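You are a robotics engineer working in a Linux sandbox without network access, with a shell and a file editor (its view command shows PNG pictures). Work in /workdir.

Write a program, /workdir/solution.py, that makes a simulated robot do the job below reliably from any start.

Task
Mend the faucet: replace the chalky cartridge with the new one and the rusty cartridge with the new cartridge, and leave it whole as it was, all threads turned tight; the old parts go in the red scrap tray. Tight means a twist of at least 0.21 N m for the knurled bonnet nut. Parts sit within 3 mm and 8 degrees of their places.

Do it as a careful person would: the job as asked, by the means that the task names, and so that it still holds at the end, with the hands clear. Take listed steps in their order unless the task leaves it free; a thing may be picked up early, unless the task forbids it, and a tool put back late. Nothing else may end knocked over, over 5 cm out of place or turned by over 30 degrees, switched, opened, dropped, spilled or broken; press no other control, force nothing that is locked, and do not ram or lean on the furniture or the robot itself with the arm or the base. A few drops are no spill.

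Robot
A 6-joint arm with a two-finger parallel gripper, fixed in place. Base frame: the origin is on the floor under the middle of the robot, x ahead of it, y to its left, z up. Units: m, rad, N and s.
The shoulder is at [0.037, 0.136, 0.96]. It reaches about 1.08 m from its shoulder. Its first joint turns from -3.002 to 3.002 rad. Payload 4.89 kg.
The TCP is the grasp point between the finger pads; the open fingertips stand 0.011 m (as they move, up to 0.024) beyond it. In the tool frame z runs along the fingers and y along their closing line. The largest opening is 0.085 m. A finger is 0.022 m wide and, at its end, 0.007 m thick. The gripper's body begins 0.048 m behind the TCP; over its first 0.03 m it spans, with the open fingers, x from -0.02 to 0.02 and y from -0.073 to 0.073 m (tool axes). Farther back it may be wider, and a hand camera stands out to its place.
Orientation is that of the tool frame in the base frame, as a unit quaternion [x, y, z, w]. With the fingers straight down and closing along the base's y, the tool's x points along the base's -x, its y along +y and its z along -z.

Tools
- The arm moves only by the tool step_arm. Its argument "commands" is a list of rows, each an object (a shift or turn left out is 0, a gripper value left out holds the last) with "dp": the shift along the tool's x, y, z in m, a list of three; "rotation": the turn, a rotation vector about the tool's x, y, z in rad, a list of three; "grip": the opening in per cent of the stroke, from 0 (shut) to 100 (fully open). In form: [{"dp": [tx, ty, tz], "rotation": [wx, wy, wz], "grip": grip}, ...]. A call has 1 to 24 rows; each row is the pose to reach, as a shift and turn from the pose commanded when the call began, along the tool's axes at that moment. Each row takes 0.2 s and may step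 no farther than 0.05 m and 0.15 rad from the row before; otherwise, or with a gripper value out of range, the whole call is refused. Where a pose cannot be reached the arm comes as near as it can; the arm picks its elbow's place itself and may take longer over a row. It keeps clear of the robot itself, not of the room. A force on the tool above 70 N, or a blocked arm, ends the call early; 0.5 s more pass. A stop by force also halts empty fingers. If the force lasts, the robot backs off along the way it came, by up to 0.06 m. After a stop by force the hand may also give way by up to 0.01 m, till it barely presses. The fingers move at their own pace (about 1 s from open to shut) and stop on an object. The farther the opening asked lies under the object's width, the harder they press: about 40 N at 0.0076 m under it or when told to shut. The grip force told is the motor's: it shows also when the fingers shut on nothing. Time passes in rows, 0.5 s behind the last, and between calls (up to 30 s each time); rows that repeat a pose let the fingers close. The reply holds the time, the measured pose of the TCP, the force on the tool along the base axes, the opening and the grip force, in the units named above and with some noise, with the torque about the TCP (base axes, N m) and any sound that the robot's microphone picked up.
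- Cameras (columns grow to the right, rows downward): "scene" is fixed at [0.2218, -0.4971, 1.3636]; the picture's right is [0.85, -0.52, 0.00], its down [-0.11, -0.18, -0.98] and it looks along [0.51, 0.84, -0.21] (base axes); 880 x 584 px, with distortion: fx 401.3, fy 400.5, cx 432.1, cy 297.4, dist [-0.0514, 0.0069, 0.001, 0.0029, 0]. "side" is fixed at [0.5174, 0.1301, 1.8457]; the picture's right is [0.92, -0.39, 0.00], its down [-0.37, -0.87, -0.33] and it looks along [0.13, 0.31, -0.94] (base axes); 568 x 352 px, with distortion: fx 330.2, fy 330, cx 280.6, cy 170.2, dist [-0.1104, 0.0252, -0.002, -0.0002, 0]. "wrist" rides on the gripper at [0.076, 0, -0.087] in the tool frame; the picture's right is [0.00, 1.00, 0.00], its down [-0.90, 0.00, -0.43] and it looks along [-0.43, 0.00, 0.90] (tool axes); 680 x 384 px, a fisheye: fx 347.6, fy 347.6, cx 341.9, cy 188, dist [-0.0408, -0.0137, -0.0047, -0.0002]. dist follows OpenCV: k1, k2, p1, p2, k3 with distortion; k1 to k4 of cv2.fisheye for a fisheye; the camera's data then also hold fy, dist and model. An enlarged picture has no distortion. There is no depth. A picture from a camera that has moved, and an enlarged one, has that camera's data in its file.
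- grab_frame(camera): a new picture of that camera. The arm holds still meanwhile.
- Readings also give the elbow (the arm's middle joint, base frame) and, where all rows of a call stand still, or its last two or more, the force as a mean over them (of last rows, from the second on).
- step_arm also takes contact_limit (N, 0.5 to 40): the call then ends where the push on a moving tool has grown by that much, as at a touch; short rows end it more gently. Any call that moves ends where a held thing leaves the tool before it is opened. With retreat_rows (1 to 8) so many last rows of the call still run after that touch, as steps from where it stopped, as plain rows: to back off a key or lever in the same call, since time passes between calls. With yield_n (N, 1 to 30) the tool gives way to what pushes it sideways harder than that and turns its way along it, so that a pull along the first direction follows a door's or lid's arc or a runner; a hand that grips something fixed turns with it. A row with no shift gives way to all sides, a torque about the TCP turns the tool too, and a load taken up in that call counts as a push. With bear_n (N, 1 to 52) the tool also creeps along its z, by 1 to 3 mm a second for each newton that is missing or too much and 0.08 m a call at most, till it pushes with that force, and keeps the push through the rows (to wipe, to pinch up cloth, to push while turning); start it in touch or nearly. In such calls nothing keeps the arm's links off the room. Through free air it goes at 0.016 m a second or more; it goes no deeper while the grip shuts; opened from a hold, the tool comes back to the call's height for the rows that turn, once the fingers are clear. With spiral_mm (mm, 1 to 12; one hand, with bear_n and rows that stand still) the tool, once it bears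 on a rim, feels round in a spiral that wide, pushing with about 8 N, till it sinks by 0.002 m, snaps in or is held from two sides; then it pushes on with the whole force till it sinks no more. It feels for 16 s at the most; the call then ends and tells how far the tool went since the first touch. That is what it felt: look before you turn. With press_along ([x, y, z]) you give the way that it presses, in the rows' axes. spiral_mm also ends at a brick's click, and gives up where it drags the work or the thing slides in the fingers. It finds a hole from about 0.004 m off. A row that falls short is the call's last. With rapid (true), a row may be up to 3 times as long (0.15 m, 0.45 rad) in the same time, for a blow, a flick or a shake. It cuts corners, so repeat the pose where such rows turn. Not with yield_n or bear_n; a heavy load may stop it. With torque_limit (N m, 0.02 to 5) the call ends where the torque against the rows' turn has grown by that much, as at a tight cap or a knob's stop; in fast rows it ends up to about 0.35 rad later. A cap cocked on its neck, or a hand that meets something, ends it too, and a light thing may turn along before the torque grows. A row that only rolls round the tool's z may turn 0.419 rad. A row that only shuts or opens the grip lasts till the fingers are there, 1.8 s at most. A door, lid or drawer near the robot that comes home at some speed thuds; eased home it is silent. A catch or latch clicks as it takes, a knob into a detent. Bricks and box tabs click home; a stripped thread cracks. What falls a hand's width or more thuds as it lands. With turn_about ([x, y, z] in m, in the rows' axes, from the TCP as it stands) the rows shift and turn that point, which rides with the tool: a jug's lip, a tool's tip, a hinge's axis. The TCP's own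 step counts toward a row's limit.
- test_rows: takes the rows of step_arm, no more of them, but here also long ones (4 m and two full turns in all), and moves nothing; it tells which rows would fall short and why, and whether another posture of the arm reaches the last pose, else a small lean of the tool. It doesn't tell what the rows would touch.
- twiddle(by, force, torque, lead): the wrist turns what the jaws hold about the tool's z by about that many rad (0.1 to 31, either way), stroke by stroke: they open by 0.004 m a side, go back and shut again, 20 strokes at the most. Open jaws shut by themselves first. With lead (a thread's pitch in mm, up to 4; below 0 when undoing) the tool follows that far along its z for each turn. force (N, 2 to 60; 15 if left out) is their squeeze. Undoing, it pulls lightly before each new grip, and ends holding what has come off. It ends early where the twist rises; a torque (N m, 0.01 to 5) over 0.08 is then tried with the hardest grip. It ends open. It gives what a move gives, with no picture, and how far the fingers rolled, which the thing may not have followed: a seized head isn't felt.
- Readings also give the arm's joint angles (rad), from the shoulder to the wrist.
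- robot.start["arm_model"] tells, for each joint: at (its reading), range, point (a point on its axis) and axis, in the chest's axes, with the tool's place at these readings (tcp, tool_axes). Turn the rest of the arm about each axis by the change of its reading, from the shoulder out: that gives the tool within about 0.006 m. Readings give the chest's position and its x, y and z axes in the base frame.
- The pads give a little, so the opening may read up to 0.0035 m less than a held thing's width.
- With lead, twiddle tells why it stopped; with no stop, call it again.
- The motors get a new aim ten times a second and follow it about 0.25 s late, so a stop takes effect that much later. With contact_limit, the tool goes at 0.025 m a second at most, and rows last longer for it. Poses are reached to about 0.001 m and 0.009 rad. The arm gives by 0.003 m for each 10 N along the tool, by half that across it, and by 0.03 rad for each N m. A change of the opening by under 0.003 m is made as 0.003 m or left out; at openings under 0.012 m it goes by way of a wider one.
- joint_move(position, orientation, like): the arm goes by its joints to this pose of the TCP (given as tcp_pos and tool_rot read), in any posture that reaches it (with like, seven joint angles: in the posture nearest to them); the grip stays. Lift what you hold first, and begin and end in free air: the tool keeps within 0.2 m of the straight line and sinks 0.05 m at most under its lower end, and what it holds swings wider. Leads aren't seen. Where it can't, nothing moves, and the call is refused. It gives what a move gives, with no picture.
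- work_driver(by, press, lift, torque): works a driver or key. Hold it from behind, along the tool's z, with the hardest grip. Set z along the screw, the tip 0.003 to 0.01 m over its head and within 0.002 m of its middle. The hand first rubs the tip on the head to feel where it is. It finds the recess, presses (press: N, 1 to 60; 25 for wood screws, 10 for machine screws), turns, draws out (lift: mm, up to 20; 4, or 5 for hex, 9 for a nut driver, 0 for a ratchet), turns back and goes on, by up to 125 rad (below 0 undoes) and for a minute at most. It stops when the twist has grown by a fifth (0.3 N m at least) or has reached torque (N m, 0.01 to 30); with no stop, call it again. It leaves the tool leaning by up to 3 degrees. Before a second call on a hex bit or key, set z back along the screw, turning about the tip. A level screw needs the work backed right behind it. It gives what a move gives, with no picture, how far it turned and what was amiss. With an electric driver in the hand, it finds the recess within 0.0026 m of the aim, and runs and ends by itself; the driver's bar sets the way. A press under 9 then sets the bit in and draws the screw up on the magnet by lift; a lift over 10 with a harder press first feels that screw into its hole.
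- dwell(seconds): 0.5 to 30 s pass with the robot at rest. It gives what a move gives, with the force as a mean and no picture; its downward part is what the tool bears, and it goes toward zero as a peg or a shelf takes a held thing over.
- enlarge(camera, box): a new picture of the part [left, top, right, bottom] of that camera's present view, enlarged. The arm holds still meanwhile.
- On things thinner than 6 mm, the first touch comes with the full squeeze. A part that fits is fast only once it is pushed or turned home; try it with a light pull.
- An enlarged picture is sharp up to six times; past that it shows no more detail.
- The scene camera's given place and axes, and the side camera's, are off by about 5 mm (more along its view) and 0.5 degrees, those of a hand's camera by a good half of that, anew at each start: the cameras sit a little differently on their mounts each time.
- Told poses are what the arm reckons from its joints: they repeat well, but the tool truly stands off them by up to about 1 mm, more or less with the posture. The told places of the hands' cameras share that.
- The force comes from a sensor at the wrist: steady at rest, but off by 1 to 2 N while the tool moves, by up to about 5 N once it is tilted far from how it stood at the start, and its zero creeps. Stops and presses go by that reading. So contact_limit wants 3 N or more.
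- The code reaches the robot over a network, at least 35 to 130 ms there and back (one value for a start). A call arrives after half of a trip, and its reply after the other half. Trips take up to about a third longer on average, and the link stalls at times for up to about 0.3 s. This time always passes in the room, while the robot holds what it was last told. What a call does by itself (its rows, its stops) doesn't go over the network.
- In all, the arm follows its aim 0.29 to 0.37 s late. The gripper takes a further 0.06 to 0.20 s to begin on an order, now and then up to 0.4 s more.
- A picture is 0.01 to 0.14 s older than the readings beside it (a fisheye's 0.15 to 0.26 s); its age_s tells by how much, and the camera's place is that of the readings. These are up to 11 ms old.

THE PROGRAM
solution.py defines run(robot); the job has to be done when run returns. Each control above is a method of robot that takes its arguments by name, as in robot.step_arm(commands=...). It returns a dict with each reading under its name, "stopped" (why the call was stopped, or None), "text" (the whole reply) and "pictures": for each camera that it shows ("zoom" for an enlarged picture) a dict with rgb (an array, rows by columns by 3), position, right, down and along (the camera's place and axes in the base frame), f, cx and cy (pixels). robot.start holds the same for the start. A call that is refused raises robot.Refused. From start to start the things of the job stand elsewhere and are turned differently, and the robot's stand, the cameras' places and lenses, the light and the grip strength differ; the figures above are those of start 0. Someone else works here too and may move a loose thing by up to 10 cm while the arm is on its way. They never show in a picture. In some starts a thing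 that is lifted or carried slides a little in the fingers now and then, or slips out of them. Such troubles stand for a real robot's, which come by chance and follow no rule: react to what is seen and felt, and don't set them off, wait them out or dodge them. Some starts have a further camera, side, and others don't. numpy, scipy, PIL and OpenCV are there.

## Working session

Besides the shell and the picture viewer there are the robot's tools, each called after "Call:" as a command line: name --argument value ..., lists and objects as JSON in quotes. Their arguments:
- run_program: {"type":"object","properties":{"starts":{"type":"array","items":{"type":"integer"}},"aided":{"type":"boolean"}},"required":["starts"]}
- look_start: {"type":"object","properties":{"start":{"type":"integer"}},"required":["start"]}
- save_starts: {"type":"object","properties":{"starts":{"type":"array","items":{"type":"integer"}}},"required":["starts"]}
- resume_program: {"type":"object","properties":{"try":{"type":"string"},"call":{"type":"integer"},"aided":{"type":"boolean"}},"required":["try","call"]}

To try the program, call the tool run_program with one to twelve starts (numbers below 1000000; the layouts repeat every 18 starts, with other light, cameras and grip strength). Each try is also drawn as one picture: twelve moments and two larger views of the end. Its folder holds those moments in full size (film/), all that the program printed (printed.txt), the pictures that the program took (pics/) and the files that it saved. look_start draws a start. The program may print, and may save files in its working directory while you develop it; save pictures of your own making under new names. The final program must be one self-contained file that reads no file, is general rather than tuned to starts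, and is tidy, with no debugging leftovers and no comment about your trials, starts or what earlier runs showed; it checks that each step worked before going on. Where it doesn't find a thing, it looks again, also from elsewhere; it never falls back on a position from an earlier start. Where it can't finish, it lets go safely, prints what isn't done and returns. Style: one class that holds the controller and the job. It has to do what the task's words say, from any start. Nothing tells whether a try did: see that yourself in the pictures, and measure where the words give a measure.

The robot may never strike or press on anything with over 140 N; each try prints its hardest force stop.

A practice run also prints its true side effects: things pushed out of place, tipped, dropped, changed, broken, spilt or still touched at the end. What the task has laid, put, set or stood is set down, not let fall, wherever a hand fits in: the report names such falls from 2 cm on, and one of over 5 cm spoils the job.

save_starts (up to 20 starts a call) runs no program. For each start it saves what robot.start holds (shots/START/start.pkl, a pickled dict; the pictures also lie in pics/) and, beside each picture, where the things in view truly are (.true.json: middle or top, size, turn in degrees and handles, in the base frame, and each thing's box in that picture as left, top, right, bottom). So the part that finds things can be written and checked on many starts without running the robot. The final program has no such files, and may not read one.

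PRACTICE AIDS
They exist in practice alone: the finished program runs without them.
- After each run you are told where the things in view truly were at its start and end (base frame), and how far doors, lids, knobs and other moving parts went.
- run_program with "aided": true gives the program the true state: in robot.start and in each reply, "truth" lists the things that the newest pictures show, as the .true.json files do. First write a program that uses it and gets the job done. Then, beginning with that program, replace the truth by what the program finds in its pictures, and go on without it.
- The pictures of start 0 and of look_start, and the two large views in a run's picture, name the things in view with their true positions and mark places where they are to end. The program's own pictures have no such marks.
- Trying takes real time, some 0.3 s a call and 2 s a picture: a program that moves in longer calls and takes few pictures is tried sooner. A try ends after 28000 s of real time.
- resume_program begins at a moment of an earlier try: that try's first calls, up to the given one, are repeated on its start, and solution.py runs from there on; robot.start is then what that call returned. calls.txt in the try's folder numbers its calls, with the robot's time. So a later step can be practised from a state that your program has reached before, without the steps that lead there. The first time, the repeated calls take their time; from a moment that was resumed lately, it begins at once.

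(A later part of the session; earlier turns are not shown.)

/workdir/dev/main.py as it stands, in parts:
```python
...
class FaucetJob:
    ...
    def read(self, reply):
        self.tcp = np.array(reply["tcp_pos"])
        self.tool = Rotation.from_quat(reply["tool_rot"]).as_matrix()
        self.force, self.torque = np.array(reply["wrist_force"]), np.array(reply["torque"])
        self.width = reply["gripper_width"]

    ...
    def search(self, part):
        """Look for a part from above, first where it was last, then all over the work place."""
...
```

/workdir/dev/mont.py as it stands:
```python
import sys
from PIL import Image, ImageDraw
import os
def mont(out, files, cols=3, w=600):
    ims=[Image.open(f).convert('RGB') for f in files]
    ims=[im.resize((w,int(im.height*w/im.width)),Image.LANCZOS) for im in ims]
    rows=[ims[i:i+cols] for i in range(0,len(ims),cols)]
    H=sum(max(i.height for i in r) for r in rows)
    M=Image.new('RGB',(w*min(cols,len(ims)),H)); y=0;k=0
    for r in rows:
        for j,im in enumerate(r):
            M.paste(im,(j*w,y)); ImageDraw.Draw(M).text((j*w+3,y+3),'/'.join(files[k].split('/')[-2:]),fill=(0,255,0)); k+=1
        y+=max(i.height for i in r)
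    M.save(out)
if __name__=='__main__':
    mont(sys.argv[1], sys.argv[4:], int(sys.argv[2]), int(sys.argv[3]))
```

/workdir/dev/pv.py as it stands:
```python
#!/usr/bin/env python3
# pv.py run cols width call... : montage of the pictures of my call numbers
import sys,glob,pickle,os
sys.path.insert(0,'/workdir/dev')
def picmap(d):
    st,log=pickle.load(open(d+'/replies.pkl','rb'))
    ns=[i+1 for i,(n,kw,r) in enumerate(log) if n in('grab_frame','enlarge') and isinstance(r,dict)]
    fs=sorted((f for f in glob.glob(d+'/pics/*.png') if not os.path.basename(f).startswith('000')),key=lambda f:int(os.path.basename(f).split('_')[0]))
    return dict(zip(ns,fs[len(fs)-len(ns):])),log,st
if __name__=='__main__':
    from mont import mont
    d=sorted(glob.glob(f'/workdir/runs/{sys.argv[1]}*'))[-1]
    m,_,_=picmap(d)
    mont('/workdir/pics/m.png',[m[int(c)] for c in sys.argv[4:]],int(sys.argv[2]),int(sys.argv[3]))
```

View /workdir/pics/m.png

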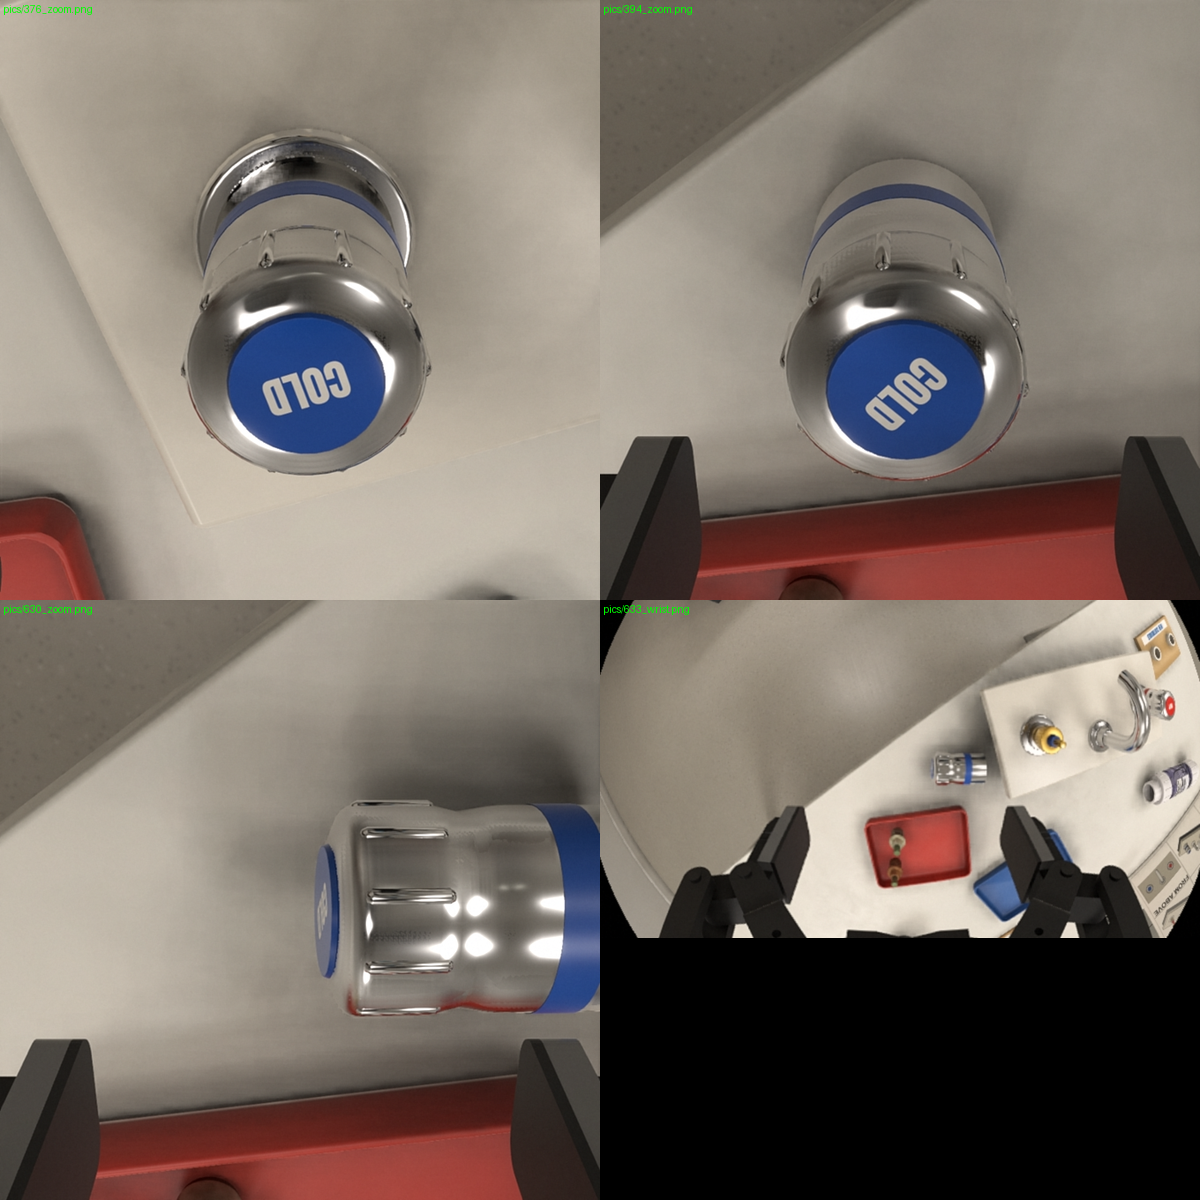

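```bash
cd /workdir; for s in 12 9 11 10; do echo "== $s"; grep -n "INJECTED" runs/018_start$s/log.txt | tail -1; n=$(grep -n "INJECTED" runs/018_start$s/log.txt | tail -1 | cut -d: -f1); tail -n +$((n-3)) runs/018_start$s/log.txt | grep -v "enlarge\|grab_frame\| 2r g\|q0\.[0-4]" | cut -c1-150 | sed 's/  */ /g' | head -17; done
```

```text
== 12
183:PRINT INJECTED drop hot handle [0.366 0.645 0.97 ]
 [67] t95 3r p[0.3968, 0.6578, 0.969] q6 0.122 F[0.0, -0.3, -0.4] Tz-0.01 w0.056 
 [68] dwell 
PRINT INJECTED drop hot handle [0.366 0.645 0.97 ]
PRINT Trying again to take off the hot handle: the hot handle slipped out
 [71] t101 4r p[0.3966, 0.6577, 1.0199] q6 0.122 F[0.5, 0.0, -0.9] Tz0.02 w0.016 
take_off_handle == hot valve call 71
search hot handle [0.3968 0.658 0.7597] [0. 0. 1.]
 [72] t104 8r p[0.3583, 0.6252, 1.0743] q6 -0.178 F[-0.1, 0.2, -1.0] Tz0.04 w0.016 
fit: [75] hot handle q0.54 [0.3399 0.6319 0.9002] [ 0. 0. -1.] err[-3.1 -3.1 -8.3]
fit: [76] hot handle q0.53 [0.34 0.6318 0.9007] [ 0. 0. -1.] err[-3. -3.2 -7.8]
fit: [78] hot handle q0.52 [0.6193 0.2917 0.7468] [-0.7684 -0.6395 -0.0257] err[ 121. -207. -114.2]
fit: [79] hot handle q0.53 [0.6709 0.3191 0.786 ] [0.7457 0.5952 0.2995] err[ 226.4 -135.8 -63.4]
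fit: [79] hot handle q0.55 [0.672 0.3159 0.7863] [0.7842 0.5598 0.2679] err[ 228.9 -140.3 -64.2]
fit: [79] hot handle q0.61 [0.7094 0.3462 0.8022] [-0.7328 -0.6017 -0.3176] err[ 212.4 -151.1 -69.1]
fit: [79] hot handle q0.63 [0.703 0.3536 0.803 ] [-0.7305 -0.6074 -0.3122] err[ 206.1 -143.9 -68.1]
fit: [79] hot handle q0.61 [0.6627 0.3169 0.7948] [0.9053 0.3988 0.1464] err[ 223.9 -144.9 -60. ]
fit: [79] hot handle q0.51 [0.6643 0.3147 0.7898] [0.978 0.1707 0.1203] err[ 228. -155.2 -65.9]
== 9
333:PRINT INJECTED drop chalky cartridge [0.343 0.67  1.076]
TRUTH chalky cartridge [0.273, 0.658, 0.832] yaw -93.0 tilt 85
 [157] dwell 
PRINT INJECTED drop chalky cartridge [0.343 0.67 1.076]
PRINT Trying again to put the chalky cartridge in the scrap tray: the chalky cartridge slipped out
 [160] t285 4r p[0.3623, 0.6443, 1.1254] q6 -0.18 F[0.0, -0.2, 0.2] Tz-0.04 w0.016 
scrap_cartridge == hot valve call 160
search chalky cartridge [0.3591 0.6394 0.7611] [0. 0. 1.]
 [161] t287 7r p[0.3191, 0.6097, 1.0752] q6 -0.185 F[-0.5, 0.4, 0.4] Tz0.0 w0.016 
fit: [164] chalky cartridge q0.58 [0.3055 0.6593 0.8329] [-0.9935 -0.0475 0.1031] err[ 0.7 -0.2 4.2]
fit: [168] chalky cartridge q0.64 [0.1222 0.8762 0.7781] [ 0.7471 -0.6639 -0.0331] err[-53.9 -22. -27. ]
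fit: [168] chalky cartridge q0.63 [0.175 0.8267 0.7647] [-0.7668 0.6091 0.2024] err[-49.5 -30.8 -32.8]
fit: [168] chalky cartridge q0.57 [0.1734 0.8316 0.7642] [-0.7916 0.593 0.1475] err[-51.9 -26.4 -35. ]
fit: [169] chalky cartridge q0.63 [0.1322 0.94 0.7664] [-0.4462 -0.8713 0.2046] err[ 53. -26.9 1. ]
fit: [169] chalky cartridge q0.88 [0.0993 0.885 0.7677] [0.7378 0.6535 0.169 ] err[ 57.9 -33.1 1.1]
fit: [169] chalky cartridge q0.50 [0.0926 0.8911 0.7731] [0.7798 0.6235 0.0557] err[ 52.6 -27.9 2.9]
 [171] t296 16r p[0.0884, 0.8682, 0.9771] q6 0.555 F[-0.1, -0.6, -0.1] Tz-0.03 w0.0852 
 [173] t300 16r p[0.1825, 0.8203, 0.9772] q6 -1.127 F[-0.3, -0.2, 0.6] Tz-0.02 w0.0852 
== 11
401:PRINT INJECTED drop hot nut [0.213 0.617 0.929]
 [212] t377 4r p[0.2318, 0.6353, 0.9299] q6 0.3 F[0.2, -1.1, 0.0] Tz-0.01 w0.0447 
 [213] dwell 
PRINT INJECTED drop hot nut [0.213 0.617 0.929]
PRINT Trying again to put on and tighten the hot nut: the hot nut slipped out
 [216] t383 4r p[0.2316, 0.6354, 0.9795] q6 0.3 F[0.0, 0.4, -0.3] Tz-0.01 w0.0161 
fit_nut == hot valve call 216
search hot nut [0.2317 0.6356 0.7595] [0. 0. 1.]
 [217] t386 11r p[0.2017, 0.5956, 1.0744] q6 -0.202 F[0.0, 1.3, 0.0] Tz0.0 w0.0161 
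fit: [220] hot nut q0.67 [0.213 0.6174 0.845 ] [ 0. 0. -1.] err[2. 1.4 8.8]
fit: [220] hot nut q0.56 [0.2112 0.6256 0.8034] [ 0.5717 -0.1087 -0.8132] err[ 4.9 8.8 -31.2]
fit: [220] hot nut q0.56 [0.2207 0.6202 0.7995] [-0.6841 0.2883 0.67 ] err[ 4.1 6.5 -23. ]
fit: [220] hot nut q0.57 [0.2102 0.6203 0.8056] [ 0.6529 0.4004 -0.643 ] err[ 4.6 7.6 -27.6]
fit: [221] hot nut q0.84 [0.2129 0.6174 0.8154] [0. 0. 1.] err[ 1.9 1.4 -4.4]
fit: [221] hot nut q0.65 [0.2129 0.6174 0.845 ] [ 0. 0. -1.] err[1.9 1.4 8.9]
fit: [221] hot nut q0.57 [0.2191 0.6211 0.802 ] [-0.4454 0.4745 -0.7592] err[ 4.5 9. -32.2]
fit: [221] hot nut q0.50 [0.2081 0.6269 0.8039] [ 0.6942 -0.5094 0.5085] err[ 2.8 6.8 -19.9]
fit: [221] hot nut q0.54 [0.2197 0.6222 0.8047] [-0.5184 0.2851 -0.8062] err[ 4.5 8.5 -29.9]
== 10
266:PRINT INJECTED drop hot nut [0.319 0.658 0.938]
 [129] t230 3r p[0.2917, 0.6518, 0.9373] q6 -2.433 F[0.6, -0.8, 0.2] Tz0.0 w0.0453 
 [130] dwell 
PRINT INJECTED drop hot nut [0.319 0.658 0.938]
PRINT Trying again to take off the hot nut: the hot nut slipped out
 [133] t237 4r p[0.2909, 0.652, 0.9879] q6 -2.433 F[0.2, -0.5, 0.0] Tz-0.02 w0.0161 
take_off_nut == hot valve call 133
search hot nut [0.2917 0.652 0.761 ] [0. 0. 1.]
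 [134] t242 23r p[0.2582, 0.6155, 1.0755] q6 -0.187 F[-0.1, 0.5, -0.4] Tz0.0 w0.0161 
fit: [137] hot nut q0.78 [0.3475 0.6672 0.8494] [0. 0. 1.] err[ 0.5 4.2 -1.5]
fit: [137] hot nut q0.52 [0.3475 0.6672 0.8643] [ 0. 0. -1.] err[ 0.5 4.2 -2.9]
 [143] t249 8r p[0.1822, 0.7018, 1.075] q6 -0.171 F[0.1, -0.9, -0.4] Tz0.0 w0.0853 
fit: [146] hot nut q0.65 [0.3493 0.6665 0.8492] [0. 0. 1.] err[ 2.3 3.5 -1.6]
 [150] t255 14r p[0.2509, 0.8419, 0.976] q6 -1.138 F[0.6, -0.4, 0.5] Tz0.02 w0.0853 
 [152] t259 17r p[0.4079, 0.5036, 1.076] q6 -0.195 F[0.0, 0.2, -0.9] Tz0.0 w0.0853 
 [159] t265 13r p[0.6335, 0.3047, 1.0758] q6 -0.188 F[-0.2, 0.4, -0.2] Tz0.01 w0.0853 
 [164] t272 21r p[0.2841, 0.7475, 1.0748] q6 -0.157 F[0.3, 0.0, -0.3] Tz0.0 w0.0853 
fit: [167] hot nut q0.78 [0.3493 0.6644 0.8472] [0. 0. 1.] err[ 2.3 1.4 -3.7]
```

```bash
cd /workdir; python3 - <<'E'
import sys; sys.path.insert(0,'/workdir/dev')
from pv import picmap
from mont import mont
P=lambda n:picmap('/workdir/runs/'+n)[0]
a,b,c,d,e,f=P('018_start9'),P('018_start12'),P('018_start11'),P('018_start10'),P('018_start4'),P('018_start2')
print([k for k in e if 498<k<520],[k for k in f if 150<k<185])
mont('/workdir/pics/m.png',[a[164],a[169],b[75],c[221],d[137],e[[k for k in e if 501<k<520][1]],f[[k for k in f if 153<k<185][1]],b[79]],4,330)
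E
```

```text
[501, 502, 503, 504, 505, 506, 507, 508, 510, 513, 516, 519] [153, 154, 155, 156, 157, 158, 159, 160, 162, 165, 168, 171, 172, 173, 174, 175, 176, 177, 178, 180, 183]
```

View /workdir/pics/m.png

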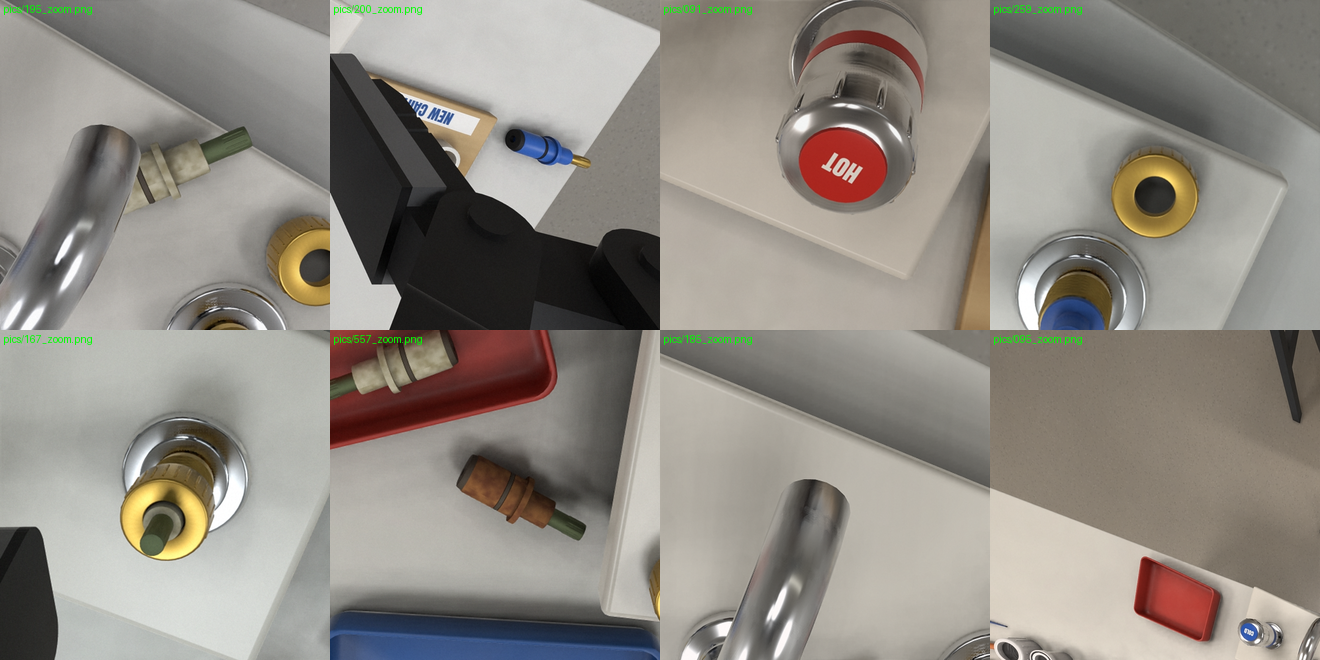

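```bash
cd /workdir; for d in runs/019_* runs/017_*; do echo -n "$(basename $d): "; grep "^TRUTH chalky\|^TRUTH rusty" $d/log.txt | head -1 | cut -c7-12 | tr '\n' ' '; done; echo; python3 - <<'E'
import glob,re
for d in sorted(glob.glob('/workdir/runs/019_*')):
    L=open(d+'/log.txt').read().split('\n'); out=[]
    for i,l in enumerate(L):
        if l.startswith('tighten =='):
            tot=0; prev=None; tz=0
            for m in L[i+1:]:
                if m.startswith('fit_nut'): break
                g=re.search(r'q6 (\S+) .*Tz(\S+) w(\S+)',m)
                if g:
                    q,t,w=map(float,g.groups())
                    if prev is not None and w<0.035 and pw<0.035: tot+=q-prev
                    prev,pw=q,w; tz=max(tz,abs(t))
            out.append((round(tot,1),tz))
    print(d[-3:],out,end='; ')
E
```

```text
019_start100: chalky 019_start101: chalky 019_start102: chalky 019_start103: chalky 019_start104: chalky 019_start105: chalky 019_start106: chalky 019_start107: chalky 019_start108: chalky 019_start109: chalky 019_start110: chalky 019_start111: chalky 017_start0: chalky 017_start14: chalky 017_start2: 017_start3: chalky 017_start5: chalky 017_start7: chalky 
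100 [(27.6, 0.34), (27.6, 0.38)]; 101 [(27.5, 0.34), (27.6, 0.39)]; 102 [(29.0, 0.48), (27.6, 0.39)]; 103 [(27.6, 0.37), (29.0, 0.38)]; 104 [(27.6, 0.43), (27.6, 0.38)]; 105 [(29.0, 0.44), (27.6, 0.35)]; 106 [(27.5, 0.37), (27.5, 0.35)]; 107 [(27.6, 0.32), (27.6, 0.33)]; 108 [(27.5, 0.34), (27.6, 0.38)]; 109 [(27.6, 0.3), (27.6, 0.34)]; 110 [(30.4, 0.35)]; 111 [(27.5, 0.34), (27.5, 0.33)]; 
```

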